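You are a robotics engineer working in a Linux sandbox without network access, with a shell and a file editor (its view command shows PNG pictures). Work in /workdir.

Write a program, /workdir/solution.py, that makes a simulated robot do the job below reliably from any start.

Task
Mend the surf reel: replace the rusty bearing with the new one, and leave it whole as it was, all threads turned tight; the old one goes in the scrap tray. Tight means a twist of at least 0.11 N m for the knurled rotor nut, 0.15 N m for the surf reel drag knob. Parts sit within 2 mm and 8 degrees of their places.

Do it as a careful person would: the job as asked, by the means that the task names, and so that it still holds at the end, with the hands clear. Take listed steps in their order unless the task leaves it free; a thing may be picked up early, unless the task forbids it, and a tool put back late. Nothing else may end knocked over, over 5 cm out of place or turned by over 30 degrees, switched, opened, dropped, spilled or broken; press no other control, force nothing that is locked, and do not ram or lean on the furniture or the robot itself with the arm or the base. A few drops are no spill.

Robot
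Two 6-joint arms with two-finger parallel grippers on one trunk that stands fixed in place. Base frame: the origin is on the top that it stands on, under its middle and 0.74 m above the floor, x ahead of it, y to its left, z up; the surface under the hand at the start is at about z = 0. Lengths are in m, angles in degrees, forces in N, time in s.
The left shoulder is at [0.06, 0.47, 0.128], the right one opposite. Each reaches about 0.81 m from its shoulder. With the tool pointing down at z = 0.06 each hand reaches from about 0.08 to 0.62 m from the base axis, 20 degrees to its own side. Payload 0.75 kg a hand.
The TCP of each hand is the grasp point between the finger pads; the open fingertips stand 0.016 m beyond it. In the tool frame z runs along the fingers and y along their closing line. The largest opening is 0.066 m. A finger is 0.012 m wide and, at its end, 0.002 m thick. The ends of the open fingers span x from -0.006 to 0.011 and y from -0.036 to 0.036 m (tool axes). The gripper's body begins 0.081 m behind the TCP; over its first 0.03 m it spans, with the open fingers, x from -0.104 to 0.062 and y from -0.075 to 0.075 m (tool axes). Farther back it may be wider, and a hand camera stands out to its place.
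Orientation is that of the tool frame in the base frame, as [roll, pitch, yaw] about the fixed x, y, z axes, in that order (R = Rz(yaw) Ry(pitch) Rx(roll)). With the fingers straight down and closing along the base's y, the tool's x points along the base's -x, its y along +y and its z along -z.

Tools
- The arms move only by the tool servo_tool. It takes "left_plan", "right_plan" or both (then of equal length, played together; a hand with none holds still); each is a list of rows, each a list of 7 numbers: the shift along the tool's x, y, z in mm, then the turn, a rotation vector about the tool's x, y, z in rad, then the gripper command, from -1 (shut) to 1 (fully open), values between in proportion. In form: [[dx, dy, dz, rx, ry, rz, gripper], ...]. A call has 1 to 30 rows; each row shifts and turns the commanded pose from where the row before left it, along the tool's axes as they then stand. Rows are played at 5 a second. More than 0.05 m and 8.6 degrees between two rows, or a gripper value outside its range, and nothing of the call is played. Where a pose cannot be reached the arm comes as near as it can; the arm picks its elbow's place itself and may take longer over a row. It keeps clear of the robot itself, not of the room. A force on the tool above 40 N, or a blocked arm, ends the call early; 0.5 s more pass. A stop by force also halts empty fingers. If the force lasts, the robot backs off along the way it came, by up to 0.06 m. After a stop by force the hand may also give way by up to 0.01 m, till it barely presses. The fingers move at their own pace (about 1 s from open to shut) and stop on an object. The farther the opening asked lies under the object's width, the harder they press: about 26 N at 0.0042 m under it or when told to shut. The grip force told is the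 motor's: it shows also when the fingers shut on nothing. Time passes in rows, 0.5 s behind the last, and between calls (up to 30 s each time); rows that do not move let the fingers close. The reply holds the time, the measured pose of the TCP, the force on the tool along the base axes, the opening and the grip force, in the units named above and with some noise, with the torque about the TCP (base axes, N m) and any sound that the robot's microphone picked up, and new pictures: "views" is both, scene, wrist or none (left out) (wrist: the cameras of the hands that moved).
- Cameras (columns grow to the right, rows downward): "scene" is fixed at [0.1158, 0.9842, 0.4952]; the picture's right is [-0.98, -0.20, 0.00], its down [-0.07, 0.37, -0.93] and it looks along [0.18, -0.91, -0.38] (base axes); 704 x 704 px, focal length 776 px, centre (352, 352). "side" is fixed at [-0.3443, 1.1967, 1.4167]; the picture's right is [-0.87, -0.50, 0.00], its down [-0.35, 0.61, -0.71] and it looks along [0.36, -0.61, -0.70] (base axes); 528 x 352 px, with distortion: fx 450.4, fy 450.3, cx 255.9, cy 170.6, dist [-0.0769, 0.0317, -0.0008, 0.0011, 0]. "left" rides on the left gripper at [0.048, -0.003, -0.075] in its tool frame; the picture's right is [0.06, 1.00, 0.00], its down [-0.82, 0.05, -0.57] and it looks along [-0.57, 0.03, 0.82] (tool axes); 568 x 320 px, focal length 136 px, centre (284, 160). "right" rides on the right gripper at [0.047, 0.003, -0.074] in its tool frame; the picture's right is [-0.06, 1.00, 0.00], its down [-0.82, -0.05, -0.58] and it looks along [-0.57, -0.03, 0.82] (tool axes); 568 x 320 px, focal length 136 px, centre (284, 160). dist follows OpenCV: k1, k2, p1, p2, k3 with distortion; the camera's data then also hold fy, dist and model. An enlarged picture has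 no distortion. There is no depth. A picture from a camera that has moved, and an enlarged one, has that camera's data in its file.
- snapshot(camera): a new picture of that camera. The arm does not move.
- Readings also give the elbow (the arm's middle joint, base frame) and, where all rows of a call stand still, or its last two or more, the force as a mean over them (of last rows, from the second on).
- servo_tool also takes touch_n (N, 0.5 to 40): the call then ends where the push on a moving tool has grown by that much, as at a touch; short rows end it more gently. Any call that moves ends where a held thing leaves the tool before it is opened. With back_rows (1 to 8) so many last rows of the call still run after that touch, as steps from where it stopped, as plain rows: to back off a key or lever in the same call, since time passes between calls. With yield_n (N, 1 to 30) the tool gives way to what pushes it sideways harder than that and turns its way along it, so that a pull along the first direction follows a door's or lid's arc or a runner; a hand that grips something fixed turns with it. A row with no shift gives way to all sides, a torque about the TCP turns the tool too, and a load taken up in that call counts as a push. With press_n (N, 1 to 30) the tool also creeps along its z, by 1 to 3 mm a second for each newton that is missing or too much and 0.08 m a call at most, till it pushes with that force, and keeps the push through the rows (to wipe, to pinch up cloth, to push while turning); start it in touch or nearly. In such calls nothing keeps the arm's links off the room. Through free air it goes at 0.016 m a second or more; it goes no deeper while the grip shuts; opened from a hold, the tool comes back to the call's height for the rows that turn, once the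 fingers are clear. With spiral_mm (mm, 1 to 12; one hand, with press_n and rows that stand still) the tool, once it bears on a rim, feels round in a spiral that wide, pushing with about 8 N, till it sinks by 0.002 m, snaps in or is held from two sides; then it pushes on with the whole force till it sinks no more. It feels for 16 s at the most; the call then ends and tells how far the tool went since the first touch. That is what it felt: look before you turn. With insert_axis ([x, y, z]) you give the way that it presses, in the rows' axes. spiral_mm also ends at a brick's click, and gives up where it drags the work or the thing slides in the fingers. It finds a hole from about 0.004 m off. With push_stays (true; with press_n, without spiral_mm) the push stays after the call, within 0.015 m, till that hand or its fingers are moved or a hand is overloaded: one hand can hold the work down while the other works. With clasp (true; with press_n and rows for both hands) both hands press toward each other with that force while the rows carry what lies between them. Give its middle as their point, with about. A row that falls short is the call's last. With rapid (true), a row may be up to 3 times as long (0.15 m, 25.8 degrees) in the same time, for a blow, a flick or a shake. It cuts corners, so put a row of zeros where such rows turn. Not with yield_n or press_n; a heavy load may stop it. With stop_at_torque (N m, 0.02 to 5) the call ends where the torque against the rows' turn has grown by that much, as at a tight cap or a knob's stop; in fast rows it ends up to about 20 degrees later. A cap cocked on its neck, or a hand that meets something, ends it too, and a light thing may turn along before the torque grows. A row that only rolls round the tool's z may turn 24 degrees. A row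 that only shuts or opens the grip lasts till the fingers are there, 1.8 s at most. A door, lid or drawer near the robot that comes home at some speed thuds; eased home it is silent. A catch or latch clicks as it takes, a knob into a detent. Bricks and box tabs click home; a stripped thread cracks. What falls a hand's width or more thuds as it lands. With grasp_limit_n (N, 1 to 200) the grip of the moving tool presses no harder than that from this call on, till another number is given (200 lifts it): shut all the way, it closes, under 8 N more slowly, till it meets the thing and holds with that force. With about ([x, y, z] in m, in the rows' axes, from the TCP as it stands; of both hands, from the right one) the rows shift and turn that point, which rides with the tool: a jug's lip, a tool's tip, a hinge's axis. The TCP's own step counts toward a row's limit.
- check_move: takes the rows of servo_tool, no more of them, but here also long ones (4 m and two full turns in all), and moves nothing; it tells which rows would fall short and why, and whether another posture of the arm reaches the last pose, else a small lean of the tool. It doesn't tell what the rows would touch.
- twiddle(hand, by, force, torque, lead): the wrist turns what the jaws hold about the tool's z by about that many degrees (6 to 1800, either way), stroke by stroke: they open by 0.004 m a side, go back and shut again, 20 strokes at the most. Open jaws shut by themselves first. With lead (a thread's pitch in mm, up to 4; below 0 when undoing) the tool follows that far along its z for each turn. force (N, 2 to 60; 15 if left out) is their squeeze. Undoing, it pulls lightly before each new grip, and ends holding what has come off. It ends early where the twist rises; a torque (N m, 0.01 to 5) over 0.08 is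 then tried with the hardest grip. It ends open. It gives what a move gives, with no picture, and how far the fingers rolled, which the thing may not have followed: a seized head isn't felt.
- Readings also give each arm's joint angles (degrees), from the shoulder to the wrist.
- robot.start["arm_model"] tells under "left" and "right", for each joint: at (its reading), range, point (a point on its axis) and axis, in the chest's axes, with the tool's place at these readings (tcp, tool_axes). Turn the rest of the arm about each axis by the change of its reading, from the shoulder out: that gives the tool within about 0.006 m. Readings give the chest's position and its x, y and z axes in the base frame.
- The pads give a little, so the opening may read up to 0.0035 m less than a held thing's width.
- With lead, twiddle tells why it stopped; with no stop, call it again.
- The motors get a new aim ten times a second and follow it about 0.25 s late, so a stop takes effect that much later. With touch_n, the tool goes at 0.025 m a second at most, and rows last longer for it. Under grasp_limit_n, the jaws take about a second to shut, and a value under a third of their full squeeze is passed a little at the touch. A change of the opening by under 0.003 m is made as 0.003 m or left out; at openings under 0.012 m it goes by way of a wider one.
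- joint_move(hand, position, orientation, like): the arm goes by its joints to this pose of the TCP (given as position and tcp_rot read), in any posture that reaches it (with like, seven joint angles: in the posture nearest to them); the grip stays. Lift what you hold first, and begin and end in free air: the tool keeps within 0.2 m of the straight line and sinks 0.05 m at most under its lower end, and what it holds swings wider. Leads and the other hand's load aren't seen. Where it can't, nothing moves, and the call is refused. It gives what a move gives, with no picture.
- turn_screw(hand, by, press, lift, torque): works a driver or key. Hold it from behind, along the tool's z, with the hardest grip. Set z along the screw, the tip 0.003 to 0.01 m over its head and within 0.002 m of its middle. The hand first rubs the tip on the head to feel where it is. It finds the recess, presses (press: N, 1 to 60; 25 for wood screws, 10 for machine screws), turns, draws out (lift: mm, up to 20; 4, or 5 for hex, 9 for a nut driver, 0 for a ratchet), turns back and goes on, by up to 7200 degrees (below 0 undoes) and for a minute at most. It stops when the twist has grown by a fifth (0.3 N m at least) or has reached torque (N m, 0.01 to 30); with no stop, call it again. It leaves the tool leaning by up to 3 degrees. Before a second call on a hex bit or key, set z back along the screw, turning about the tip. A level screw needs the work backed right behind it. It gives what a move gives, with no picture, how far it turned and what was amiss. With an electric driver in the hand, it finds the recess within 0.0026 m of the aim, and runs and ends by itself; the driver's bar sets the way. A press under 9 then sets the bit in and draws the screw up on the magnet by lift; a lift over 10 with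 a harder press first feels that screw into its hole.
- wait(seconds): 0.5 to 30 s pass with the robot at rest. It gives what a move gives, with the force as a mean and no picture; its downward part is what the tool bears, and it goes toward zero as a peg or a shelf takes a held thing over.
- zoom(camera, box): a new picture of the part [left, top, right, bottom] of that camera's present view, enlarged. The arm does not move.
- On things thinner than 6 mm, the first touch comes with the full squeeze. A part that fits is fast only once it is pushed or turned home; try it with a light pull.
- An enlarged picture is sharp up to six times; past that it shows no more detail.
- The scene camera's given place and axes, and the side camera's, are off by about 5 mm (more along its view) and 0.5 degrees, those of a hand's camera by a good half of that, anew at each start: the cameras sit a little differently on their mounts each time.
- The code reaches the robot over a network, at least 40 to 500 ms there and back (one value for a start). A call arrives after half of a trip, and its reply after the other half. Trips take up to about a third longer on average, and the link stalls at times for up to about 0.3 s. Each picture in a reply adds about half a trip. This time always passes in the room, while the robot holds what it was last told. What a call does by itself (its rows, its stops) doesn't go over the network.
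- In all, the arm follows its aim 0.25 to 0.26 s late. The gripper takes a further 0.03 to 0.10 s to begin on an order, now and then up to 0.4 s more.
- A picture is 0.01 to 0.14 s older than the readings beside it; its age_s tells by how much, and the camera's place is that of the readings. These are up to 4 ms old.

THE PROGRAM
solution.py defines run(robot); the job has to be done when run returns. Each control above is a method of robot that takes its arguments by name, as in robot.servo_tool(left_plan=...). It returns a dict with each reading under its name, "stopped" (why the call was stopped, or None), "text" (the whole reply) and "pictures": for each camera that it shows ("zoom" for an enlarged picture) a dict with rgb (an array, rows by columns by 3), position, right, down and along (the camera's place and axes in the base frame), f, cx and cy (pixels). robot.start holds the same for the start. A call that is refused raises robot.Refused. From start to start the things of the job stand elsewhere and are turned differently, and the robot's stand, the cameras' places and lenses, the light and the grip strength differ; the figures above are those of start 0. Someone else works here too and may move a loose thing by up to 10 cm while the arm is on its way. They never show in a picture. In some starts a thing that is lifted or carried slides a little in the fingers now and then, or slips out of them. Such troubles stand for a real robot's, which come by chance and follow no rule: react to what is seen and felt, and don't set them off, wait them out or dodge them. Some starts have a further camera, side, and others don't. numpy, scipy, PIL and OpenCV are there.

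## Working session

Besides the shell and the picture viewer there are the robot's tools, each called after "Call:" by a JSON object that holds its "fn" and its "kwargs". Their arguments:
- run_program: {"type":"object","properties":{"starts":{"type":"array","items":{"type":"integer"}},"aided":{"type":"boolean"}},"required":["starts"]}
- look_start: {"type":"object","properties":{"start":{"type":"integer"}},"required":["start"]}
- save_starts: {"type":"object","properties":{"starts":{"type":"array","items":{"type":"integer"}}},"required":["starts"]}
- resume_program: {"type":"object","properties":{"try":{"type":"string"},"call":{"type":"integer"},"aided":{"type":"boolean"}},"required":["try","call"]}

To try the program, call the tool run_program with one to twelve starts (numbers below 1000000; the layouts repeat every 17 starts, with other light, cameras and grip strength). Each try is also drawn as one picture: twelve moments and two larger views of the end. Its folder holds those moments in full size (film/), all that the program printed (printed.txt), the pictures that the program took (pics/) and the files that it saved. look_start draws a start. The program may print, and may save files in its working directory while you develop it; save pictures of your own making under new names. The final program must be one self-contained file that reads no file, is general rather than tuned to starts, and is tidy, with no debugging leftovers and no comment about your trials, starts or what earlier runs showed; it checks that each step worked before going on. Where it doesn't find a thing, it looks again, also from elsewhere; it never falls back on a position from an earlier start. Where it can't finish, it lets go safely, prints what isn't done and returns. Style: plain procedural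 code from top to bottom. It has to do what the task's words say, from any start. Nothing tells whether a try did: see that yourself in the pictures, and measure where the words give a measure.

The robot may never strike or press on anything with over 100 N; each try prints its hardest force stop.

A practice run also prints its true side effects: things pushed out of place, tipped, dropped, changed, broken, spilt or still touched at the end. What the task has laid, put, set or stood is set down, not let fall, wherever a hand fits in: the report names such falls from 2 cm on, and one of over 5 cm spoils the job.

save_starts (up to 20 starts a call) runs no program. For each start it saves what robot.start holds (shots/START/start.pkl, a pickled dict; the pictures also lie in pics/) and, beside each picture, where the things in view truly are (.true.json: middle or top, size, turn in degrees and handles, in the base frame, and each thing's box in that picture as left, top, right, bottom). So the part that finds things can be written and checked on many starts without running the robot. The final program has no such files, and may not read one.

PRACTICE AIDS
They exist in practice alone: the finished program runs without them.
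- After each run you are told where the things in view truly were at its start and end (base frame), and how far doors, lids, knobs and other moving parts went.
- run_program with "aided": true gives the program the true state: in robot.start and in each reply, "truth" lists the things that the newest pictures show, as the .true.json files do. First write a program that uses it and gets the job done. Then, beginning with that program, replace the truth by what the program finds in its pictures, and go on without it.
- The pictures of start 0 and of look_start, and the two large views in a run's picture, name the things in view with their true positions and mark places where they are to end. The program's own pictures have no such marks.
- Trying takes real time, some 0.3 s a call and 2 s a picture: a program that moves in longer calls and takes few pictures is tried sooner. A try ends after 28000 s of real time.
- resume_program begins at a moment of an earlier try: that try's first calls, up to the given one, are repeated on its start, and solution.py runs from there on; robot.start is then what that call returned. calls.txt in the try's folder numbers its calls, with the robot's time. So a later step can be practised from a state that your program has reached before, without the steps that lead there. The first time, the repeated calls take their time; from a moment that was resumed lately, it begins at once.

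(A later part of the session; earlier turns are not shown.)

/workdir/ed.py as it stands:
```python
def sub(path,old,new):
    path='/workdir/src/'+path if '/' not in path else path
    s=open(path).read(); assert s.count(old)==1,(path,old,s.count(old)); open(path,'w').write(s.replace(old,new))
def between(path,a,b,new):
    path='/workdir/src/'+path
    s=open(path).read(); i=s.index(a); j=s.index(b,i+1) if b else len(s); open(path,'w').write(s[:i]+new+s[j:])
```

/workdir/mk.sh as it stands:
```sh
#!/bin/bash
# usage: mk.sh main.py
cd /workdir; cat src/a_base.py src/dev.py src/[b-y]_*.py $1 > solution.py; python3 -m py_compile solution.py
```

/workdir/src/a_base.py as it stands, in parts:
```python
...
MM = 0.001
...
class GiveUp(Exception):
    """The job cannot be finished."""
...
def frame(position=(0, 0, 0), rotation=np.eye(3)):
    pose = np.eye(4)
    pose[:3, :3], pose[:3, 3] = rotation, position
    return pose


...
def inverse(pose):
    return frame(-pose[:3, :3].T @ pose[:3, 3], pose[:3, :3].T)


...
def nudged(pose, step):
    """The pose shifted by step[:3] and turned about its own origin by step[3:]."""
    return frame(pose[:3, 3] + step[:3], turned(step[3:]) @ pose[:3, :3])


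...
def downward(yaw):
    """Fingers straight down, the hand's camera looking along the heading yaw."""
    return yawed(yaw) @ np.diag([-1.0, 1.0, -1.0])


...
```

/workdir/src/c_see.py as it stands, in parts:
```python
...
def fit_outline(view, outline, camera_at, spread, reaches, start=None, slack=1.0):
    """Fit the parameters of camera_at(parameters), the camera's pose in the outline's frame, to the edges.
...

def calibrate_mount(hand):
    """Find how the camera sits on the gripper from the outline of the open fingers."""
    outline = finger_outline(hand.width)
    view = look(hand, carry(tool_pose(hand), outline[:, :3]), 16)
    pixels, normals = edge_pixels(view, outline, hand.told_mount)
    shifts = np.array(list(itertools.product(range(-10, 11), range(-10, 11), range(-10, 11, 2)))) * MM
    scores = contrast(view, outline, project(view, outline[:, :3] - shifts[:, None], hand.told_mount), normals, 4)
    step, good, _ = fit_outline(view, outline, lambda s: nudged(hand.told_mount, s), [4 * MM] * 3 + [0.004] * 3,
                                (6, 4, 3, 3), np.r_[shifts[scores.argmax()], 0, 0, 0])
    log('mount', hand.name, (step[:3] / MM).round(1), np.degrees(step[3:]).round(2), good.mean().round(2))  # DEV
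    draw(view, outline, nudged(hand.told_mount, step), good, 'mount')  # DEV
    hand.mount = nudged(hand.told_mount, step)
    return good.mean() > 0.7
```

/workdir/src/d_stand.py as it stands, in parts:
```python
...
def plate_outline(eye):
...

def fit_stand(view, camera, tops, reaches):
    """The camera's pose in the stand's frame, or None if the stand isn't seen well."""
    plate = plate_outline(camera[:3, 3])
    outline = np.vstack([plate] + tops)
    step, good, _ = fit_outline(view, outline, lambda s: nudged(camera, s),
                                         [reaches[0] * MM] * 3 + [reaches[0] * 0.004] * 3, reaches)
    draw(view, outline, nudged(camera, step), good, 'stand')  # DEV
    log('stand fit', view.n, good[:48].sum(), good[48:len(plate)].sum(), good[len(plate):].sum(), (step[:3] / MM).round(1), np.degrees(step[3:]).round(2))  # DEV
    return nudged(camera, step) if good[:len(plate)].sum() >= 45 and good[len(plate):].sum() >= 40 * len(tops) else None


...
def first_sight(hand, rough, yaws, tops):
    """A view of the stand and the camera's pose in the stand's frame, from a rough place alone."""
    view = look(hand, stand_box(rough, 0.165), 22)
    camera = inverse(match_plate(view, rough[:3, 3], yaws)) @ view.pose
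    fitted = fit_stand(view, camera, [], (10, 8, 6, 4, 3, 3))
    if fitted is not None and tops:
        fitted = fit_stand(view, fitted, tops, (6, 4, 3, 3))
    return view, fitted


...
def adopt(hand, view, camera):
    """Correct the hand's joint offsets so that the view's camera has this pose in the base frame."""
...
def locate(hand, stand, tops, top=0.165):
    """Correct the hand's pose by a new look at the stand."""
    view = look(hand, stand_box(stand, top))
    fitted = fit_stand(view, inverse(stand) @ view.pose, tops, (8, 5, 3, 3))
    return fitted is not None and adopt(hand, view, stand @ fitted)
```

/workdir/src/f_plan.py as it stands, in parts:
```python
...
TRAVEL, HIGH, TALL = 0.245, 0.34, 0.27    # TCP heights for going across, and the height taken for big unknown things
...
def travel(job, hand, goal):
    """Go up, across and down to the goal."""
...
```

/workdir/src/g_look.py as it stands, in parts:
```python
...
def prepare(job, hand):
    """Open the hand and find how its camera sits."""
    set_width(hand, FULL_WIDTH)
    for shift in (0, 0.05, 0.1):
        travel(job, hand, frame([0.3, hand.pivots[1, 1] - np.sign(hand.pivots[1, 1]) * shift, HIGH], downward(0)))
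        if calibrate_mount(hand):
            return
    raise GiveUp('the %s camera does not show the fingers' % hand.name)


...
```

View /workdir/v/a.png

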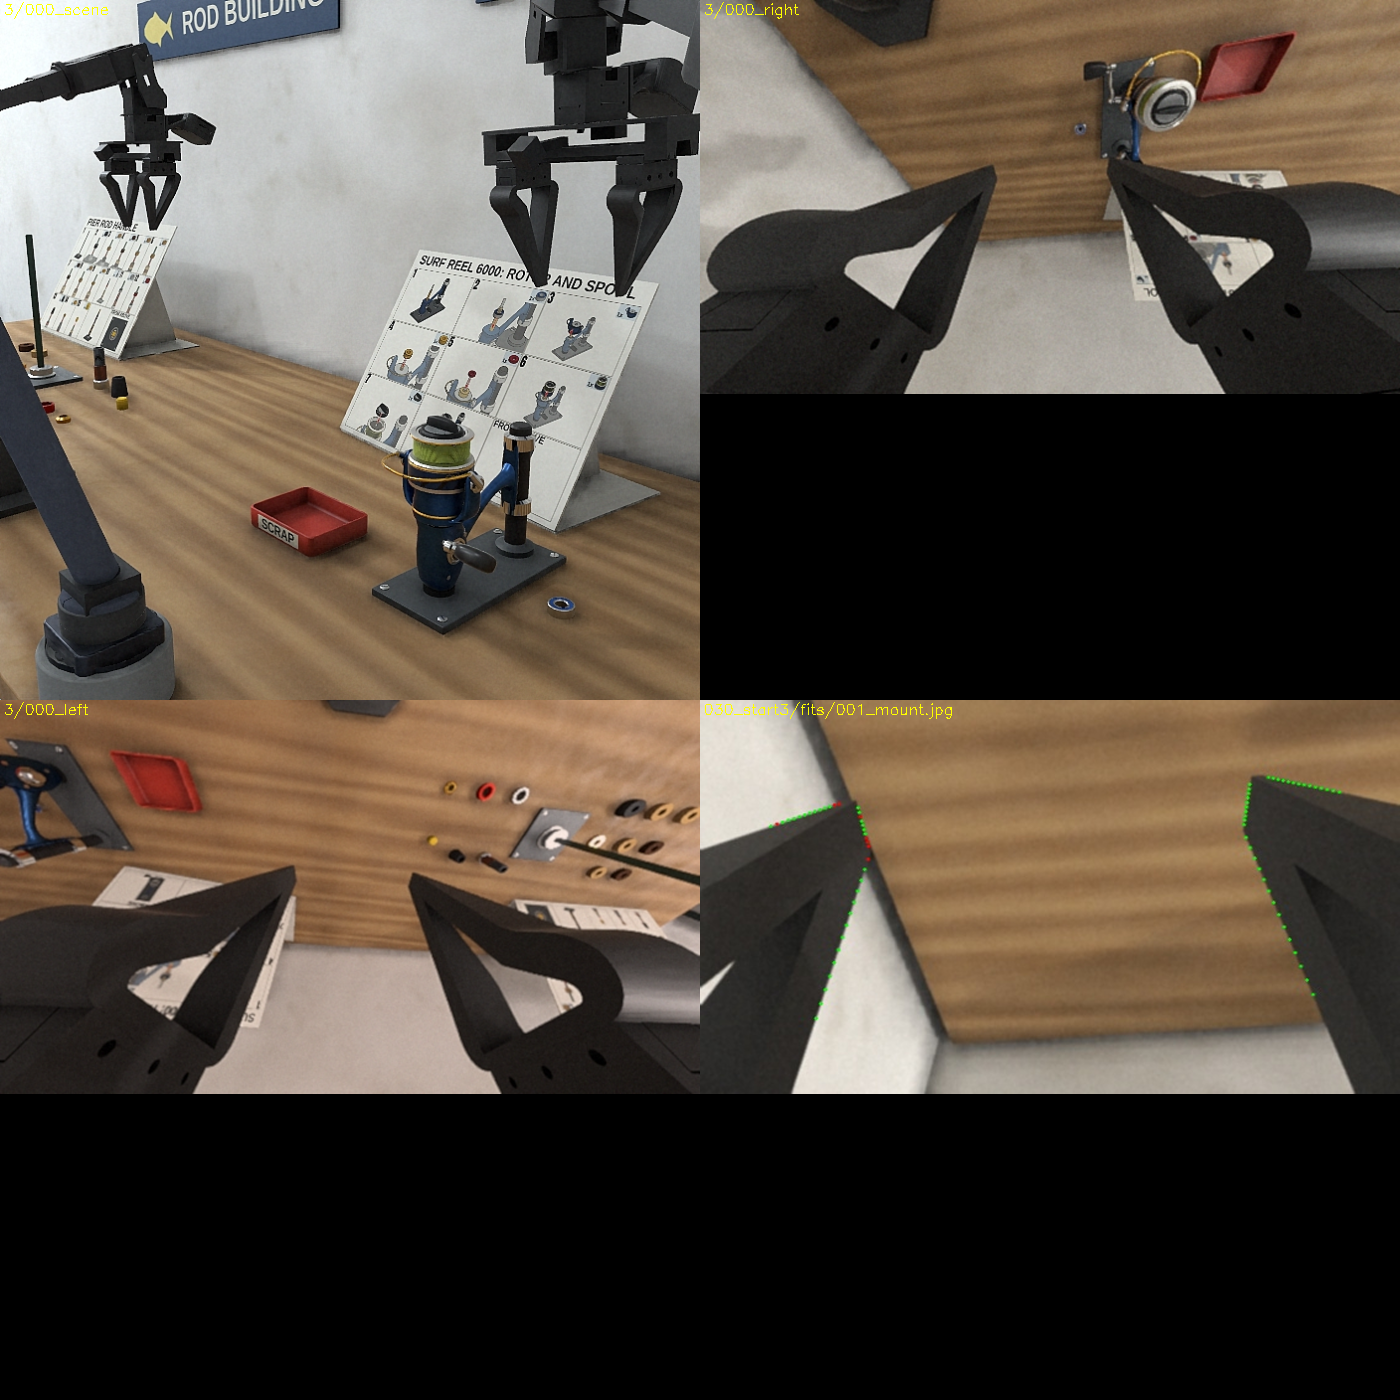

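```bash
cd /workdir && cat > e.py <<'EOF'
from ed import *
sub('d_stand.py','''def fit_stand(view, camera, tops, reaches):
    """The camera's pose in the stand's frame, or None if the stand isn't seen well."""
    plate = plate_outline(camera[:3, 3])
    outline = np.vstack([plate] + tops)
    step, good, _ = fit_outline(view, outline, lambda s: nudged(camera, s),
                                         [reaches[0] * MM] * 3 + [reaches[0] * 0.004] * 3, reaches)
''','''def fit_stand(view, camera, tops, reaches, spread):
    """The camera's pose in the stand's frame, and whether the stand is seen well from there."""
    plate = plate_outline(camera[:3, 3])
    outline = np.vstack([plate] + tops)
    step, good, _ = fit_outline(view, outline, lambda s: nudged(camera, s), [spread] * 3 + [4 * spread] * 3, reaches)
''')
sub('d_stand.py','''    return nudged(camera, step) if good[:len(plate)].sum() >= 45 and good[len(plate):].sum() >= 40 * len(tops) else None
''','''    return nudged(camera, step), good[:len(plate)].sum() >= 45 and good[len(plate):].sum() >= 40 * len(tops)
''')
sub('d_stand.py','''    fitted = fit_stand(view, camera, [], (10, 8, 6, 4, 3, 3))
    if fitted is not None and tops:
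        fitted = fit_stand(view, fitted, tops, (6, 4, 3, 3))
    return view, fitted
''','''    for reaches in ((10, 8, 6, 4, 3, 3), (6, 4, 3, 3), (6, 4, 3, 3)):
        camera, seen = fit_stand(view, camera, [], reaches, 40 * MM)
    if seen and tops:
        camera, seen = fit_stand(view, camera, tops, (8, 6, 4, 3, 3), 20 * MM)
    return view, camera if seen else None
''')
sub('d_stand.py','''    fitted = fit_stand(view, inverse(stand) @ view.pose, tops, (8, 5, 3, 3))
    return fitted is not None and adopt(hand, view, stand @ fitted)
''','''    camera, seen = fit_stand(view, inverse(stand) @ view.pose, tops, (8, 5, 3, 3), 10 * MM)
    return seen and adopt(hand, view, stand @ camera)
''')
sub('c_see.py','''def calibrate_mount(hand):
    """Find how the camera sits on the gripper from the outline of the open fingers."""''','''def fit_mount(hand):
    """The share of the open fingers' outline that is seen, and how the camera sits on the gripper by it."""''')
sub('c_see.py','''    hand.mount = nudged(hand.told_mount, step)
    return good.mean() > 0.7
''','''    return good.mean(), nudged(hand.told_mount, step)
''')
sub('g_look.py','''    for shift in (0, 0.05, 0.1):
        travel(job, hand, frame([0.3, hand.pivots[1, 1] - np.sign(hand.pivots[1, 1]) * shift, HIGH], downward(0)))
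        if calibrate_mount(hand):
            return
    raise GiveUp('the %s camera does not show the fingers' % hand.name)
''','''    fits = []
    for across in (0.37, 0.3, 0.44):
        travel(job, hand, frame([0.3, np.sign(hand.pivots[1, 1]) * across, HIGH], downward(0)))
        fits.append(fit_mount(hand))
        share, hand.mount = max(fits, key=lambda fit: fit[0])
        if share > 0.93:
            break
    if share < 0.7:
        raise GiveUp('the %s camera does not show the fingers' % hand.name)
''')
EOF
python3 e.py && ./mk.sh empty.py
```

```text
(no output)
```

Call:
{"fn": "run_program", "kwargs": {"starts": [3], "aided": true}}

```text
start 3: the program ran to its end; ended at 1179 s after 818 calls; force stops 0; side effects: none; picture: runs/031_start3/film.png
truly, at the start (base frame, m): new bearing middle [0.354, -0.172, 0.005], turned 168.0 degrees; reel rotor middle [0.275, -0.08, 0.114], turned -90.0 degrees; surf reel spool middle [0.29, -0.08, 0.141], turned -90.0 degrees; surf reel drag knob middle [0.29, -0.08, 0.169], turned -90.0 degrees; scrap top [0.29, 0.11, 0.004], turned -90.0 degrees; yellow ferrule cap middle [0.345, 0.66, 0.009], turned 90.0 degrees; winding check middle [0.245, 0.66, 0.005], turned -90.0 degrees; tapered fore grip middle [0.375, 0.73, 0.017], turned -90.0 degrees; red lock nut middle [0.245, 0.73, 0.007], turned 90.0 degrees
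truly, at the end (base frame, m): new bearing middle [0.291, -0.08, 0.086], turned -73.0 degrees; reel rotor middle [0.275, -0.081, 0.114], turned -89.0 degrees; surf reel spool middle [0.29, -0.08, 0.142], turned 91.0 degrees; surf reel drag knob middle [0.166, -0.043, 0.009], turned 25.0 degrees; rusty bearing middle [0.28, 0.111, 0.009], turned 28.0 degrees; scrap top [0.291, 0.108, 0.004], turned -90.0 degrees; yellow ferrule cap middle [0.345, 0.66, 0.009], turned 90.0 degrees; winding check middle [0.245, 0.66, 0.005], turned -90.0 degrees; tapered fore grip middle [0.375, 0.73, 0.017], turned -90.0 degrees; red lock nut middle [0.245, 0.73, 0.007], turned 90.0 degrees
.1  []
measure drag knob 61 like 0.43 share 0.19 [311.9 -89.  177.8] 0.3
Trying again: the drag knob sits askew in the fingers
SET DOWN drag knob right [ 0.19 -0.05  0.  ]
settled 1 [-0.9 -0.7  1. ] [ 0.3 -0.1 -0.3]
   slide z 46.1 behind 0.3 force 1.8 [0.1 1.2] [-0.1 -0.1]
   slide z 43.8 behind 2.0 force 0.8 [-0.4  1.7] [-0.1  0. ]
   slide z 40.0 behind 1.9 force 1.5 [-0.7  0.6] [-0.   0.1]
   slide z 36.3 behind 2.2 force 1.4 [-0.8  0.3] [-0. -0.]
   slide z 31.2 behind 1.0 force 0.6 [-1.4  0.3] [-0.1  0.2]
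   slide z 27.6 behind 1.3 force 1.1 [-1.5  1.1] [-0.2  0.2]
   slide z 27.2 behind 4.7 force 13.4 [-1.6  1.3] [-0.1  0.3]
measure drag knob 62 like 0.92 share 0.73 [186.3 -50.6  -1.3] 0.0
PICK drag knob right [ 0.1863 -0.0506 -0.0013] 190.37743806959935 0 0.017652275394878868
settled 0 [ 0.7 -0.5  0. ] [-0.1 -0.1 -0.1]
measure drag knob 63 like 0.91 share 0.58 [186.4 -50.3  -1.1] 0.0
settled 0 [ 0.8 -0.2  0.2] [-0.1 -0.1 -1. ]
settled 1 [ 0.2 -0.2  0.3] [ 0.1  0.2 -0.3]
shut on drag knob t 1127.5 p [186.2 -50.7  24.9] tilt [ 0.3 -0.1] yaw -170.5 F [-0.4, 0.3, 8.2] T [-0.04, 0.08, 0.0] w 0.0374 32.7  []
Trying again: the fingers did not close on the drag knob
PICK drag knob right [ 0.1864 -0.0503 -0.0011] 189.43923173672044 0 0.017125180069611355
settled 0 [-0.7  1.  -2.1] [-0.  -0.3  0.3]
measure drag knob 64 like 0.91 share 0.69 [186.4 -51.3  -1.5] 0.0
settled 2 [-0.2 -0.7 -0.5] [ 0.  -0.   1.1]
settled 1 [-0.  -0.1  0.6] [-0.4 -0.2  0.2]
shut on drag knob t 1144.5 p [185.9 -51.1  25. ] tilt [-0.2  0.4] yaw -164.8 F [-0.8, -1.3, 1.6] T [-0.09, 0.01, 0.01] w 0.0377 33.1  []
Trying again: the fingers did not close on the drag knob
PICK drag knob right [ 0.1864 -0.0513 -0.0015] 195.35988647226765 0 0.017350037549623658
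settled 1 [-0.8  0.7  1.4] [ 0.4 -0.  -0.1]
measure drag knob 65 like 0.86 share 0.65 [186.5 -52.6  -1.6] 0.0
settled 1 [ 0.6  0.7 -0.2] [-0.1 -0.3  0.4]
settled 1 [-0.1 -0.   0.1] [-0.2  0.2 -0.1]
shut on drag knob t 1162.0 p [186.4 -51.8  25.6] tilt [0.2 0.3] yaw -162.7 F [-0.7, -1.3, 1.0] T [-0.07, 0.03, 0.0] w 0.0374 33.6  []
Trying again: the fingers did not close on the drag knob
Giving up: it went wrong too often. Not done: put on the drag knob.
=== end   t=1163 real=778 view=65
     T new bearing [0.291, -0.08, 0.086] -73.0 0
     T reel rotor [0.275, -0.081, 0.114] -89.0 0
     T surf reel spool [0.29, -0.08, 0.142] 91.0 0
     T surf reel drag knob [0.166, -0.043, 0.009] 25.0 0
     T scrap tray [0.291, 0.108, 0.012] -90.0 0
```

```bash
cd /workdir && grep -v "slide z\|^settled\|twists" runs/031_start3/printed.txt | cut -c1-190 | head -230
```

```text
=== find the reel   t=0 real=0 view=0
mount right [-0.2 -0.5  0.9] [-0.03 -0.06  0.29] 0.97
reel 2 [0.92 0.09] [ 0.28  -0.09   0.164]
plate match 0.56 [ 0.266 -0.086] 4.0
stand fit 3 27 68 0 [-31.3   7.2   0.8] [-1.11 -5.29 -0.9 ]
stand fit 3 27 66 0 [-3.3  3.  -0. ] [-0.52 -0.54 -0.03]
stand fit 3 26 62 0 [ 0.8 -1.2  0.1] [0.21 0.14 0.01]
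stand fit 3 25 64 68 [ 2.7 -0.3  0.8] [0.04 0.47 0.03]
offsets right [ 0.    0.26  0.23 -5.1  -2.59 -0.01]
stand fit 4 30 61 89 [ 0.1 -2.1  0.3] [-0.13  0.08 -0.06]
stand fit 5 30 61 90 [0.1 0.2 0.1] [-0.08  0.06 -0.02]
stand [ 0.31  -0.094  0.   ] 3.783589284893707 right [-0.16  0.1   0.42 -5.12 -2.37 -0.09]
=== look round   t=25 real=13 view=5
     T new bearing [0.354, -0.172, 0.005] 168.0 0
     T reel rotor [0.275, -0.08, 0.114] -90.0 0
     T surf reel spool [0.29, -0.08, 0.141] -90.0 0
     T surf reel drag knob [0.29, -0.08, 0.169] -90.0 0
     T scrap tray [0.29, 0.11, 0.012] -90.0 0
tray 6 [0.2969 0.096 ] [0.0882 0.1191] 95
measure new bearing 7 like 0.35 share 0.86 [ 379.5 -181.3    0.3] 0.0
=== take off the drag knob   t=47 real=26 view=13
     T new bearing [0.354, -0.172, 0.005] 168.0 0
     T reel rotor [0.275, -0.08, 0.114] -90.0 0
     T surf reel spool [0.29, -0.08, 0.141] -90.0 0
     T surf reel drag knob [0.29, -0.08, 0.169] -90.0 0
     T scrap tray [0.29, 0.11, 0.012] -90.0 0
measure drag knob 14 like 0.90 share 0.58 [310.2 -93.1 157.7] 0.0
shut on drag knob t 63.3 p [310.1 -92.  188.2] tilt [0.  0.1] yaw -268.3 F [0.7, 3.4, 0.0] T [-0.14, 0.05, 0.04] w 0.006 33.1  []
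unscrew 1371 t 65.2 p [308.4 -94.7 188.6] tilt [-0.5 -0.4] yaw -139.4 F [-2.9, -6.0, -0.3] T [0.08, -0.05, -0.06] w 0.006 33.7  []
shut on drag knob t 71.1 p [310.5 -93.  185.1] tilt [-0.4 -0.1] yaw 41.1 F [-0.5, -1.8, 5.4] T [0.01, -0.01, -0.02] w 0.006 33.2  []
unscrew 1192 t 73.2 p [308.9 -93.9 186.1] tilt [-0.5 -0.6] yaw -139.6 F [-4.5, -4.9, 6.0] T [0.24, -0.22, -0.03] w 0.006 33.3  []
shut on drag knob t 80.1 p [310.9 -93.3 185.5] tilt [-0.4 -0.1] yaw 41.4 F [3.6, 5.0, 0.4] T [-0.14, 0.16, 0.03] w 0.006 33.0  []
unscrew 1013 t 82.3 p [309.  -94.1 186.4] tilt [-0.4 -0.1] yaw -139.5 F [0.1, 0.2, -0.2] T [0.3, -0.24, -0.02] w 0.006 32.9  []
shut on drag knob t 88.0 p [311.9 -92.2 188.9] tilt [-0.1  0.1] yaw 40.9 F [-3.2, -5.5, -0.6] T [0.17, -0.15, 0.0] w 0.006 32.9  []
unscrew 833 t 90.2 p [307.7 -94.8 189.5] tilt [-0.8 -1.2] yaw -139.0 F [-8.8, -14.7, 5.5] T [0.02, -0.06, -0.09] w 0.006 32.7  []
shut on drag knob t 96.9 p [311.3 -92.5 190.7] tilt [-0.1  0.3] yaw 41.2 F [0.7, 1.6, 0.1] T [-0.05, 0.01, 0.05] w 0.006 32.5  []
unscrew 654 t 99.0 p [308.3 -94.5 191. ] tilt [-0.5 -0.6] yaw -139.0 F [-5.3, -9.3, -4.3] T [0.08, -0.02, -0.07] w 0.006 33.2  []
shut on drag knob t 107.2 p [311.1 -92.9 190.8] tilt [-0.4 -0. ] yaw 41.3 F [1.7, 2.7, -0.4] T [-0.08, 0.05, 0.02] w 0.006 32.9  []
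unscrew 474 t 109.6 p [308.8 -94.5 191.4] tilt [-0.6 -0.5] yaw -139.1 F [0.3, -0.8, -0.7] T [-0.13, 0.04, -0.07] w 0.006 32.8  []
shut on drag knob t 118.4 p [310.7 -92.7 188.8] tilt [-0.2 -0.2] yaw 41.4 F [-1.3, -0.2, 2.8] T [0.02, 0.0, -0.01] w 0.006 32.8  []
unscrew 294 t 120.6 p [308.9 -94.3 189.2] tilt [-0.6 -0.6] yaw -138.9 F [-4.4, -6.3, 3.5] T [0.09, -0.22, -0.04] w 0.006 33.4  []
shut on drag knob t 126.6 p [311.3 -92.5 192.3] tilt [0.  0.3] yaw 41.3 F [2.2, 1.8, 0.8] T [-0.02, -0.01, 0.01] w 0.006 32.9  []
unscrew 115 t 128.8 p [308.3 -94.8 192.8] tilt [-0.6 -0.6] yaw -139.3 F [-4.8, -9.9, -0.5] T [0.08, -0.06, -0.06] w 0.006 32.8  []
NOT settled [-0.4  1.5 -0.8] [ 0.2 -0.5  0.6]
shut on drag knob t 137.6 p [310.8 -93.  190.7] tilt [-0.4 -0.3] yaw 41.4 F [-2.7, -1.6, 0.0] T [0.05, 0.0, -0.02] w 0.006 33.4  []
unscrew -64 t 139.8 p [309.2 -94.1 190.9] tilt [-0.7 -0.7] yaw -139.2 F [-4.9, -6.8, 3.5] T [-0.05, -0.01, -0.04] w 0.006 33.0  []
tug t 141.6 p [309.5 -94.1 195.6] tilt [-0.6 -0.8] yaw -138.8 F [-2.2, -1.9, -2.0] T [0.06, -0.04, 0.01] w 0.006 33.1  []
SET DOWN drag knob right [ 0.18 -0.09  0.  ]
measure drag knob 15 like 0.86 share 0.62 [183.6 -91.8  -1.7] 0.0
=== take off the spool   t=161 real=112 view=15
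     T new bearing [0.354, -0.172, 0.005] 168.0 0
     T reel rotor [0.275, -0.08, 0.114] -90.0 0
     T surf reel spool [0.29, -0.08, 0.142] -89.0 0
     T surf reel drag knob [0.165, -0.083, 0.009] -34.0 0
     T scrap tray [0.29, 0.11, 0.012] -90.0 0
measure spool 16 like 0.99 share 0.95 [310.4 -93.8 117.4] 0.0
shut on spool t 172.1 p [310.1 -91.3 170.4] tilt [-0. -0.] yaw -266.0 F [-0.3, -2.3, 1.1] T [0.12, -0.05, 0.02] w 0.0559 32.6  []
SET DOWN spool right [ 0.19 -0.18  0.  ]
measure spool 17 like 0.99 share 0.96 [ 192.  -180.4   -0.6] 0.0
=== take off the shim washer   t=194 real=139 view=17
     T new bearing [0.354, -0.172, 0.005] 168.0 0
     T reel rotor [0.275, -0.08, 0.114] -90.0 0
     T surf reel spool [0.175, -0.17, 0.024] 162.0 0
     T surf reel drag knob [0.165, -0.083, 0.009] -34.0 0
     T scrap tray [0.29, 0.11, 0.012] -90.0 0
measure shim washer 18 like 0.38 share 0.62 [310.6 -93.6 135.5] 0.0
shut on shim washer t 214.0 p [310.3 -90.1 153.7] tilt [-0.3  0.3] yaw -266.4 F [1.4, 1.8, 0.1] T [0.01, -0.05, -0.01] w 0.0177 33.1  []
SET DOWN shim washer right [ 0.31 -0.26  0.  ]
measure shim washer 19 like 0.97 share 0.80 [ 310.  -261.9   -2.8] 0.0
=== take off the rotor nut   t=237 real=181 view=19
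     T new bearing [0.354, -0.172, 0.005] 168.0 0
     T reel rotor [0.275, -0.08, 0.114] -90.0 0
     T red shim washer [0.297, -0.249, 0.002] 146.0 0
     T surf reel spool [0.175, -0.17, 0.024] 162.0 0
     T surf reel drag knob [0.165, -0.083, 0.009] -34.0 0
     T scrap tray [0.29, 0.11, 0.012] -90.0 0
measure rotor nut 20 like 0.81 share 0.77 [310.4 -95.2 127.3] 0.0
shut on rotor nut t 251.6 p [309.4 -92.3 143. ] tilt [-0.2 -0.1] yaw -266.3 F [-1.2, -1.8, 4.2] T [0.01, 0.04, -0.01] w 0.0234 32.7  []
unscrew 2043 t 253.4 p [308.6 -93.9 143.3] tilt [-0.5 -0.4] yaw -139.2 F [-1.9, -6.6, 10.0] T [-0.06, -0.03, -0.07] w 0.0234 32.8  []
shut on rotor nut t 262.8 p [309.1 -94.1 143.7] tilt [-0.1  0. ] yaw -108.5 F [-0.4, -1.9, 3.2] T [0.13, 0.01, 0.02] w 0.0237 32.8  []
unscrew 1714 t 266.4 p [308.7 -93.8 144.6] tilt [-0.3 -0. ] yaw -139.4 F [-1.9, -2.6, 5.1] T [0.17, -0.03, -0.03] w 0.0237 32.6  []
shut on rotor nut t 273.9 p [309.  -94.  144.1] tilt [-0.2 -0.1] yaw -108.7 F [-1.2, -0.2, 0.3] T [0.12, 0.01, -0.03] w 0.0237 32.6  []
unscrew 1384 t 277.5 p [308.9 -93.8 145. ] tilt [-0.4 -0.1] yaw -139.0 F [-2.1, -1.4, 4.4] T [0.15, -0.06, -0.03] w 0.0237 33.2  []
shut on rotor nut t 285.0 p [309.4 -93.7 145. ] tilt [-0.3 -0.2] yaw -108.6 F [-0.3, 2.0, 5.6] T [0.01, 0.1, 0.03] w 0.0239 33.5  []
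unscrew 1054 t 288.6 p [309.3 -93.5 146. ] tilt [-0.4 -0.2] yaw -139.2 F [-2.2, -1.9, 6.7] T [0.03, -0.1, 0.0] w 0.0239 33.0  []
shut on rotor nut t 296.0 p [308.7 -94.7 148.1] tilt [-0.1 -0.1] yaw -108.6 F [2.4, 3.7, -0.3] T [-0.06, 0.03, 0.04] w 0.0237 33.0  []
unscrew 725 t 299.6 p [308.6 -94.2 149.1] tilt [-0.2  0.1] yaw -139.1 F [1.2, 2.0, 0.0] T [0.23, 0.03, -0.01] w 0.0237 33.1  []
shut on rotor nut t 308.1 p [309.4 -93.8 148.8] tilt [-0.5 -0.1] yaw -108.4 F [-0.7, 0.0, -2.9] T [0.02, 0.02, 0.0] w 0.0237 33.1  []
unscrew 396 t 311.6 p [309.4 -93.6 149.9] tilt [-0.4 -0. ] yaw -139.4 F [-0.2, 2.1, -4.1] T [0.1, -0.03, 0.0] w 0.0237 32.8  []
shut on rotor nut t 319.2 p [309.1 -94.9 149.4] tilt [-0.5 -0.2] yaw -108.8 F [2.7, 4.7, 0.3] T [-0.05, 0.03, 0.0] w 0.0234 32.9  []
unscrew 67 t 322.8 p [308.4 -94.1 150.5] tilt [-0.4  0. ] yaw -139.4 F [2.6, 4.6, -3.4] T [0.23, -0.01, -0.03] w 0.0234 33.0  []
shut on rotor nut t 329.4 p [309.7 -93.  151.7] tilt [-0.2 -0. ] yaw -108.8 F [-2.7, -3.5, -0.6] T [0.08, 0.04, 0.0] w 0.0234 32.7  []
unscrew -263 t 333.1 p [310.  -92.7 151.9] tilt [-0.2  0. ] yaw -138.9 F [-2.5, -1.9, 0.3] T [0.01, 0.01, -0.01] w 0.0234 33.0  []
tug t 334.9 p [309.8 -93.4 155.7] tilt [-0.4 -0.3] yaw -138.4 F [1.2, 2.8, -2.6] T [0.1, -0.11, 0.02] w 0.0234 32.8  []
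SET DOWN rotor nut right [ 0.24 -0.26  0.  ]
measure rotor nut 21 like 0.92 share 0.88 [ 239.9 -261.6    1.2] 0.0
=== take off the rotor   t=364 real=269 view=21
     T new bearing [0.354, -0.172, 0.005] 168.0 0
     T reel rotor [0.275, -0.08, 0.114] -90.0 0
     T red shim washer [0.297, -0.249, 0.002] 146.0 0
     T surf reel spool [0.175, -0.17, 0.024] 162.0 0
     T knurled rotor nut [0.227, -0.252, 0.005] -114.0 0
     T surf reel drag knob [0.165, -0.083, 0.009] -34.0 0
     T scrap tray [0.29, 0.11, 0.012] -90.0 0
measure rotor 22 like 0.92 share 0.85 [309.9 -94.   81.7] 0.0
bail 56 56 -175.0
shut on rotor t 381.9 p [309.4 -90.3 124.6] tilt [ 0.3 -0.2] yaw -264.9 F [-3.0, -3.2, 0.3] T [0.02, 0.05, -0.02] w 0.0468 33.2  []
SET DOWN rotor right [ 0.39 -0.33  0.  ]
measure rotor 24 like 1.00 share 1.00 [ 388.9 -328.3   -2.5] 0.0
bail 60 60 179.0
=== scrap the rusty bearing   t=406 real=294 view=25
     T new bearing [0.354, -0.172, 0.005] 168.0 0
     T reel rotor [0.364, -0.311, 0.032] -96.0 0
     T surf reel spool [0.175, -0.17, 0.024] 162.0 0
     T knurled rotor nut [0.227, -0.252, 0.005] -114.0 0
     T surf reel drag knob [0.165, -0.083, 0.009] -34.0 0
     T rusty bearing [0.29, -0.08, 0.086] -90.0 0
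     T scrap tray [0.29, 0.11, 0.012] -90.0 0
measure rusty bearing 26 like 0.52 share 0.69 [310.1 -94.3  82.1] 0.0
shut on rusty bearing t 421.3 p [308.7 -92.4  98.9] tilt [ 0.1 -0.2] yaw -265.7 F [-0.9, -1.6, 8.0] T [-0.13, 0.07, 0.05] w 0.0226 33.0  []
tray 28 [0.3051 0.1033] [0.0865 0.1164] 94
SET DOWN rusty bearing right [0.3051 0.1033 0.004 ]
measure rusty bearing 29 like 0.95 share 0.79 [306.1  99.5   7.4] 0.0
tray 30 [0.307 0.1  ] [0.0884 0.1163] 93
=== put on the new bearing   t=482 real=349 view=30
     T new bearing [0.354, -0.172, 0.005] 168.0 0
     T reel rotor [0.364, -0.311, 0.032] -96.0 0
     T surf reel spool [0.175, -0.17, 0.024] 162.0 0
     T surf reel drag knob [0.165, -0.083, 0.009] -34.0 0
     T rusty bearing [0.28, 0.111, 0.009] 28.0 0
     T scrap tray [0.291, 0.108, 0.012] -90.0 0
PICK new bearing right [ 0.3795 -0.1813  0.0003] 285 0 0.01576758050726856
no new bearing 31 0.0
Trying again: the new bearing is not where it was
measure new bearing 32 like 0.99 share 0.80 [ 313.7 -179.3   -0.2] 0.0
PICK new bearing right [ 0.3137 -0.1793 -0.0002] 150 -30 0.011086502886832002
measure new bearing 33 like 1.00 share 0.62 [ 314.3 -170.6    1.3] 0.0
shut on new bearing t 521.7 p [ 317.9 -172.6   20.2] tilt [-25.1  14.3] yaw -209.7 F [-1.0, -0.6, -0.2] T [0.04, -0.08, -0.02] w 0.0229 33.1  []
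SET DOWN new bearing right [ 0.23 -0.04  0.  ]
measure new bearing 34 like 1.00 share 0.60 [230.9 -41.1   2.9] 0.0
PICK new bearing right [ 0.2309 -0.0411  0.0029] 120 0 0.012586730227505567
measure new bearing 35 like 1.00 share 0.91 [231.1 -41.8   0.8] 0.0
shut on new bearing t 570.5 p [231.3 -40.5  18.6] tilt [-0.   0.1] yaw -240.2 F [0.2, 1.8, -0.5] T [-0.03, 0.0, -0.01] w 0.0229 33.5  []
measure new bearing 36 like 1.00 share 0.93 [310.3 -93.9 181.9] -0.3
hold new bearing [ 0.  -0.1 17.2] expected [ 1.   0.8 16. ] tilt -0.3
gate new bearing [0. 0. 0.] [ -0.9747   0.5441 130.6296]
down new bearing [-0.5769  1.0318 81.88  ]
pressed [310.171  -93.8207  82.8953]
measure new bearing 37 like 0.63 share 0.69 [310.6 -93.7  80. ] 0.0
SEATED new bearing [ 0.4233  0.1036 79.9524] 82.08899136777214 None 0
=== put on the rotor   t=629 real=448 view=37
     T new bearing [0.291, -0.08, 0.086] -73.0 0
     T reel rotor [0.364, -0.311, 0.032] -96.0 0
     T surf reel spool [0.175, -0.17, 0.024] 162.0 0
     T surf reel drag knob [0.165, -0.083, 0.009] -34.0 0
     T rusty bearing [0.28, 0.111, 0.009] 28.0 0
     T scrap tray [0.291, 0.108, 0.012] -90.0 0
PICK rotor right [ 0.3889 -0.3283 -0.0025] 89.0 0 0.050999999046325684
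measure rotor 38 like 1.00 share 0.94 [ 389.1 -328.    -2.4] 0.0
bail 60 60 179.0
shut on rotor t 644.8 p [ 388.6 -325.2   39.5] tilt [-0.2  0.2] yaw 88.6 F [-0.5, -0.9, 4.4] T [-0.1, -0.08, 0.04] w 0.0471 33.1  []
measure rotor 40 like 0.68 share 0.83 [310.7 -94.4 181.4] 0.1
hold rotor [ 1.8 -0.3 41.3] expected [ 2.9 -0.8 41.8] tilt 0.1
gate rotor [0. 0. 0.] [ -0.285   -0.049  125.6509]
down rotor [-0.5339  0.459  82.9658]
measure rotor 41 like 0.93 share 0.90 [309.9 -94.7  82.2] 0.0
bail 57 57 -175.0
SEATED rotor [-0.2495 -0.8796 82.1947] 81.69680514296005 -265.0 0
=== put on the rotor nut   t=691 real=490 view=42
     T new bearing [0.291, -0.08, 0.086] -73.0 0
     T reel rotor [0.275, -0.081, 0.114] -89.0 0
     T surf reel spool [0.175, -0.17, 0.024] 162.0 0
     T surf reel drag knob [0.165, -0.083, 0.009] -34.0 0
     T rusty bearing [0.28, 0.111, 0.009] 28.0 0
     T scrap tray [0.291, 0.108, 0.012] -90.0 0
PICK rotor nut right [ 0.2399 -0.2616  0.0012] 285 0 0.016823186603572328
measure rotor nut 43 like 0.90 share 0.88 [ 239.6 -262.     1.1] 0.0
NOT settled [1.4 1.5 1.2] [ 0.4  0.3 -0.2]
shut on rotor nut t 718.6 p [ 236.5 -263.3   16.3] tilt [-0.  -0.7] yaw -75.2 F [1.3, 1.7, 2.2] T [0.04, 0.04, 0.04] w 0.0234 32.8  []
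measure rotor nut 44 like 0.78 share 0.83 [314.4 -95.6 180.4] 0.6
hold rotor nut [ 1.2 -0.  15.6] expected [ 0.7  3.3 16.1] tilt 0.6
gate rotor nut [0. 0. 0.] [ -0.4142  -0.4994 133.4931]
down rotor nut [ -0.3956  -0.4635 133.5139]
shut on rotor nut t 753.9 p [308.6 -94.  150.7] tilt [-0.1  0.2] yaw -146.4 F [0.4, 1.0, -2.0] T [0.05, 0.06, -0.05] w 0.0237 32.8  []
screw 391 t 758.3 p [309.  -94.4 150. ] tilt [0.1 0.3] yaw -108.3 F [0.4, 1.8, 0.1] T [-0.14, 0.04, 0.04] w 0.0237 33.2  []
shut on rotor nut t 765.0 p [308.3 -94.4 149.2] tilt [-0.   0.2] yaw -138.7 F [-0.7, 0.0, 6.2] T [0.09, 0.09, 0.0] w 0.0239 32.8  []
screw 720 t 769.4 p [308.8 -94.8 147.7] tilt [-0.2  0.1] yaw -108.3 F [0.2, 0.3, 5.4] T [0.0, -0.16, 0.04] w 0.0237 32.8  []
shut on rotor nut t 775.9 p [308.9 -93.8 150.1] tilt [0.1 0.6] yaw -138.4 F [0.7, 0.2, -2.7] T [0.03, 0.02, -0.02] w 0.0237 32.8  []
screw 1050 t 780.4 p [309.4 -94.3 149.5] tilt [0.2 0.4] yaw -108.2 F [-1.2, -1.7, -1.9] T [-0.06, -0.02, 0.02] w 0.0237 32.8  []
shut on rotor nut t 789.1 p [309.3 -93.5 147. ] tilt [-0.1 -0.3] yaw -138.4 F [-3.2, -4.5, 1.2] T [0.04, 0.09, 0.0] w 0.0239 33.7  []
screw 1379 t 793.5 p [309.4 -93.3 146. ] tilt [-0.3 -0.3] yaw -107.8 F [-3.6, -5.3, -0.2] T [0.08, 0.14, 0.01] w 0.0239 33.2  []
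shut on rotor nut t 800.0 p [307.3 -95.  145.7] tilt [-0.1 -0.1] yaw -138.3 F [2.9, 6.0, 0.0] T [-0.16, 0.05, 0.03] w 0.0237 33.1  []
screw 1709 t 804.7 p [308.6 -95.3 145.3] tilt [0.2 0. ] yaw -108.1 F [3.6, 6.3, 0.2] T [-0.11, 0.19, 0.01] w 0.0237 33.1  []
shut on rotor nut t 811.2 p [309.2 -93.4 144.8] tilt [ 0.  -0.1] yaw -138.3 F [-2.4, -4.5, -0.1] T [0.06, -0.07, 0.0] w 0.0234 33.1  []
screw 2019 t 815.4 p [309.5 -93.6 143.9] tilt [-0.2 -0.3] yaw -89.1 F [-3.4, -6.5, 1.2] T [0.04, 0.11, 0.03] w 0.0234 32.8  []
   tighten 2033: 0.005 drag 0.035 z 143.9
shut on rotor nut t 824.5 p [308.6 -93.7 143.9] tilt [ 0.2 -0.1] yaw -143.4 F [-0.7, -2.2, 1.7] T [0.08, 0.12, 0.03] w 0.0237 32.8  []
   tighten 2047: -0.005 drag 0.035 z 143.8
   tighten 2061: 0.025 drag 0.035 z 143.7
   tighten 2075: 0.005 drag 0.035 z 143.7
   tighten 2089: 0.015 drag 0.035 z 143.5
   tighten 2103: 0.005 drag 0.035 z 143.5
   tighten 2117: 0.005 drag 0.035 z 143.5
   tighten 2131: -0.015 drag 0.035 z 143.7
   tighten 2144: 0.075 drag 0.035 z 143.7
   tighten 2148: 0.100 drag 0.035 z 143.6
   tighten 2152: 0.122 drag 0.035 z 143.6
   tighten 2155: 0.158 drag 0.035 z 143.6
   tighten 2159: 0.152 drag 0.035 z 143.6
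   tighten 2163: 0.158 drag 0.035 z 143.6
   tighten 2166: 0.285 drag 0.035 z 143.5
measure rotor nut 45 like 0.82 share 0.77 [310.1 -95.  127. ] 0.0
SEATED rotor nut [ -0.0473  -1.1313 127.0221] 127.25879284100361 None 2166.096017861322
=== square up the rotor   t=859 real=599 view=45
     T new bearing [0.291, -0.08, 0.086] -73.0 0
     T reel rotor [0.275, -0.081, 0.114] -89.0 0
     T surf reel spool [0.175, -0.17, 0.024] 162.0 0
     T knurled rotor nut [0.29, -0.08, 0.129] 54.0 0
     T surf reel drag knob [0.165, -0.083, 0.009] -34.0 0
     T rusty bearing [0.28, 0.111, 0.009] 28.0 0
     T scrap tray [0.291, 0.108, 0.012] -90.0 0
measure rotor 46 like 0.58 share 0.94 [310.  -94.7  81.7] 0.0
bail 51 51 -175.0
SEATED rotor [-0.185  -0.878  81.7105] 81.69680514296005 -265.0 0
=== put on the shim washer   t=860 real=600 view=47
     T new bearing [0.291, -0.08, 0.086] -73.0 0
     T reel rotor [0.275, -0.081, 0.114] -89.0 0
     T surf reel spool [0.175, -0.17, 0.024] 162.0 0
     T knurled rotor nut [0.29, -0.08, 0.129] 54.0 0
     T surf reel drag knob [0.165, -0.083, 0.009] -34.0 0
```

```bash
cd /workdir && grep -v "slide z\|^settled\|twists" runs/031_start3/printed.txt | cut -c1-190 | tail -n +231 | grep -v "^     T"; ls runs/031_start3/fits | tail -30 | tr '\n' ' '
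```

```text
PICK shim washer right [ 0.31   -0.2619 -0.0028] 330 0 0.020252329000001436
measure shim washer 48 like 0.98 share 0.78 [ 309.9 -261.6   -2.9] 0.0
shut on shim washer t 882.7 p [ 311.8 -264.4   15.8] tilt [-0.4 -0.3] yaw -30.0 F [0.6, -0.4, -0.6] T [-0.02, -0.01, 0.0] w 0.0174 32.9  []
measure shim washer 49 like 0.69 share 0.60 [312.4 -94.1 178.3] 0.7
hold shim washer [ 2.9  0.  18. ] expected [ 3.   1.6 16. ] tilt 0.7
NOT settled [-0.2  0.5  1.2] [-0.   0.   0.4]
gate shim washer [0. 0. 0.] [ -0.5662   0.5751 163.7109]
down shim washer [ -0.3333   0.6053 136.629 ]
measure shim washer 50 like 0.32 share 0.60 [309.8 -94.3 136.2] 0.0
SEATED shim washer [ -0.3946  -0.4974 136.2263] 135.50159329352329 None 0
=== put on the spool   t=920 real=645 view=50
PICK spool right [ 0.192  -0.1804 -0.0006] 165 0 0.01086722821885415
measure spool 51 like 0.99 share 0.92 [ 191.5 -180.4   -0.1] 0.0
NOT settled [-0.2 -1.  -0.8] [-0.3 -0.  -0.4]
shut on spool t 939.9 p [ 189.9 -179.1   53.6] tilt [-0.1  0.1] yaw -194.9 F [0.0, 0.5, 4.5] T [0.14, -0.08, 0.01] w 0.0559 32.7  []
measure spool 52 like 0.97 share 0.83 [312.3 -91.4 180.8] -0.3
hold spool [ 0.7 -0.6 53.8] expected [ 2.   0.9 53.7] tilt -0.3
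gate spool [0. 0. 0.] [ -0.2154  -0.2933 139.6394]
down spool [ -0.4271   0.6718 117.6133]
measure spool 53 like 0.98 share 0.97 [309.8 -94.  117.6] 0.0
SEATED spool [ -0.4085  -0.1829 117.6001] 117.37874383690233 None 0
=== put on the drag knob   t=976 real=681 view=53
PICK drag knob right [ 0.1836 -0.0918 -0.0017] 153.6370571563613 0 0.0099089252681765
measure drag knob 54 like 0.93 share 0.60 [183.4 -91.7  -1.4] 0.0
shut on drag knob t 988.4 p [182.8 -91.1  25.3] tilt [ 0.  -0.1] yaw -207.0 F [-0.8, -0.4, 0.2] T [-0.01, -0.01, 0.01] w 0.0374 32.9  []
Trying again: the fingers did not close on the drag knob
PICK drag knob right [ 0.1834 -0.0917 -0.0014] 153.14393166319468 0 0.010418301480184487
measure drag knob 55 like 0.87 share 0.62 [186.9 -93.1  -1.7] 0.0
shut on drag knob t 1006.6 p [187.1 -90.9  26.1] tilt [0.1 0.5] yaw -213.5 F [-0.6, -1.8, 1.8] T [0.05, 0.02, 0.01] w 0.006 33.0  []
measure drag knob 56 like 0.25 share 0.23 [310.8 -87.9 187.4] -0.6
Trying again: the drag knob sits askew in the fingers
SET DOWN drag knob right [ 0.19 -0.06  0.  ]
measure drag knob 57 like 0.89 share 0.67 [181.4 -66.6  -1. ] 0.0
PICK drag knob right [ 0.1814 -0.0666 -0.001 ] 189.1379337824345 0 0.013314390385043597
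measure drag knob 58 like 0.89 share 0.69 [180.7 -66.3  -1.4] 0.0
shut on drag knob t 1054.6 p [179.4 -67.   25.3] tilt [-0.  -0.1] yaw -171.7 F [-0.4, 2.0, 0.6] T [-0.01, 0.0, 0.02] w 0.0374 32.9  []
Trying again: the fingers did not close on the drag knob
PICK drag knob right [ 0.1807 -0.0663 -0.0014] 187.8274594695375 0 0.01366125816514422
measure drag knob 59 like 0.87 share 0.67 [180.2 -67.6  -1.8] 0.0
shut on drag knob t 1072.2 p [180.1 -68.4  24.2] tilt [ 0.4 -0.1] yaw -166.9 F [0.4, 0.4, 4.2] T [0.02, 0.06, 0.02] w 0.0377 33.2  []
Trying again: the fingers did not close on the drag knob
PICK drag knob right [ 0.1802 -0.0676 -0.0018] 192.62136256808702 0 0.015585284148984434
measure drag knob 60 like 0.84 share 0.71 [180.5 -68.8  -1.7] 0.0
shut on drag knob t 1089.2 p [179.6 -69.   27. ] tilt [-0.   0.4] yaw -166.4 F [-0.1, 1.9, -0.2] T [-0.01, -0.01, 0.01] w 0.006 33.1  []
measure drag knob 61 like 0.43 share 0.19 [311.9 -89.  177.8] 0.3
Trying again: the drag knob sits askew in the fingers
SET DOWN drag knob right [ 0.19 -0.05  0.  ]
measure drag knob 62 like 0.92 share 0.73 [186.3 -50.6  -1.3] 0.0
PICK drag knob right [ 0.1863 -0.0506 -0.0013] 190.37743806959935 0 0.017652275394878868
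measure drag knob 63 like 0.91 share 0.58 [186.4 -50.3  -1.1] 0.0
shut on drag knob t 1127.5 p [186.2 -50.7  24.9] tilt [ 0.3 -0.1] yaw -170.5 F [-0.4, 0.3, 8.2] T [-0.04, 0.08, 0.0] w 0.0374 32.7  []
Trying again: the fingers did not close on the drag knob
PICK drag knob right [ 0.1864 -0.0503 -0.0011] 189.43923173672044 0 0.017125180069611355
measure drag knob 64 like 0.91 share 0.69 [186.4 -51.3  -1.5] 0.0
shut on drag knob t 1144.5 p [185.9 -51.1  25. ] tilt [-0.2  0.4] yaw -164.8 F [-0.8, -1.3, 1.6] T [-0.09, 0.01, 0.01] w 0.0377 33.1  []
Trying again: the fingers did not close on the drag knob
PICK drag knob right [ 0.1864 -0.0513 -0.0015] 195.35988647226765 0 0.017350037549623658
measure drag knob 65 like 0.86 share 0.65 [186.5 -52.6  -1.6] 0.0
shut on drag knob t 1162.0 p [186.4 -51.8  25.6] tilt [0.2 0.3] yaw -162.7 F [-0.7, -1.3, 1.0] T [-0.07, 0.03, 0.0] w 0.0374 33.6  []
Trying again: the fingers did not close on the drag knob
Giving up: it went wrong too often. Not done: put on the drag knob.
=== end   t=1163 real=778 view=65
033_bearing.jpg 034_bearing.jpg 035_bearing.jpg 036_bearing.jpg 037_bearing.jpg 038_rotor.jpg 040_rotor.jpg 041_rotor.jpg 043_nut.jpg 044_nut.jpg 045_nut.jpg 046_rotor.jpg 048_washer.jpg 049_washer.jpg 050_washer.jpg 051_spool.jpg 052_spool.jpg 053_spool.jpg 054_knob.jpg 055_knob.jpg 056_knob.jpg 057_knob.jpg 058_knob.jpg 059_knob.jpg 060_knob.jpg 061_knob.jpg 062_knob.jpg 063_knob.jpg 064_knob.jpg 065_knob.jpg 
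```

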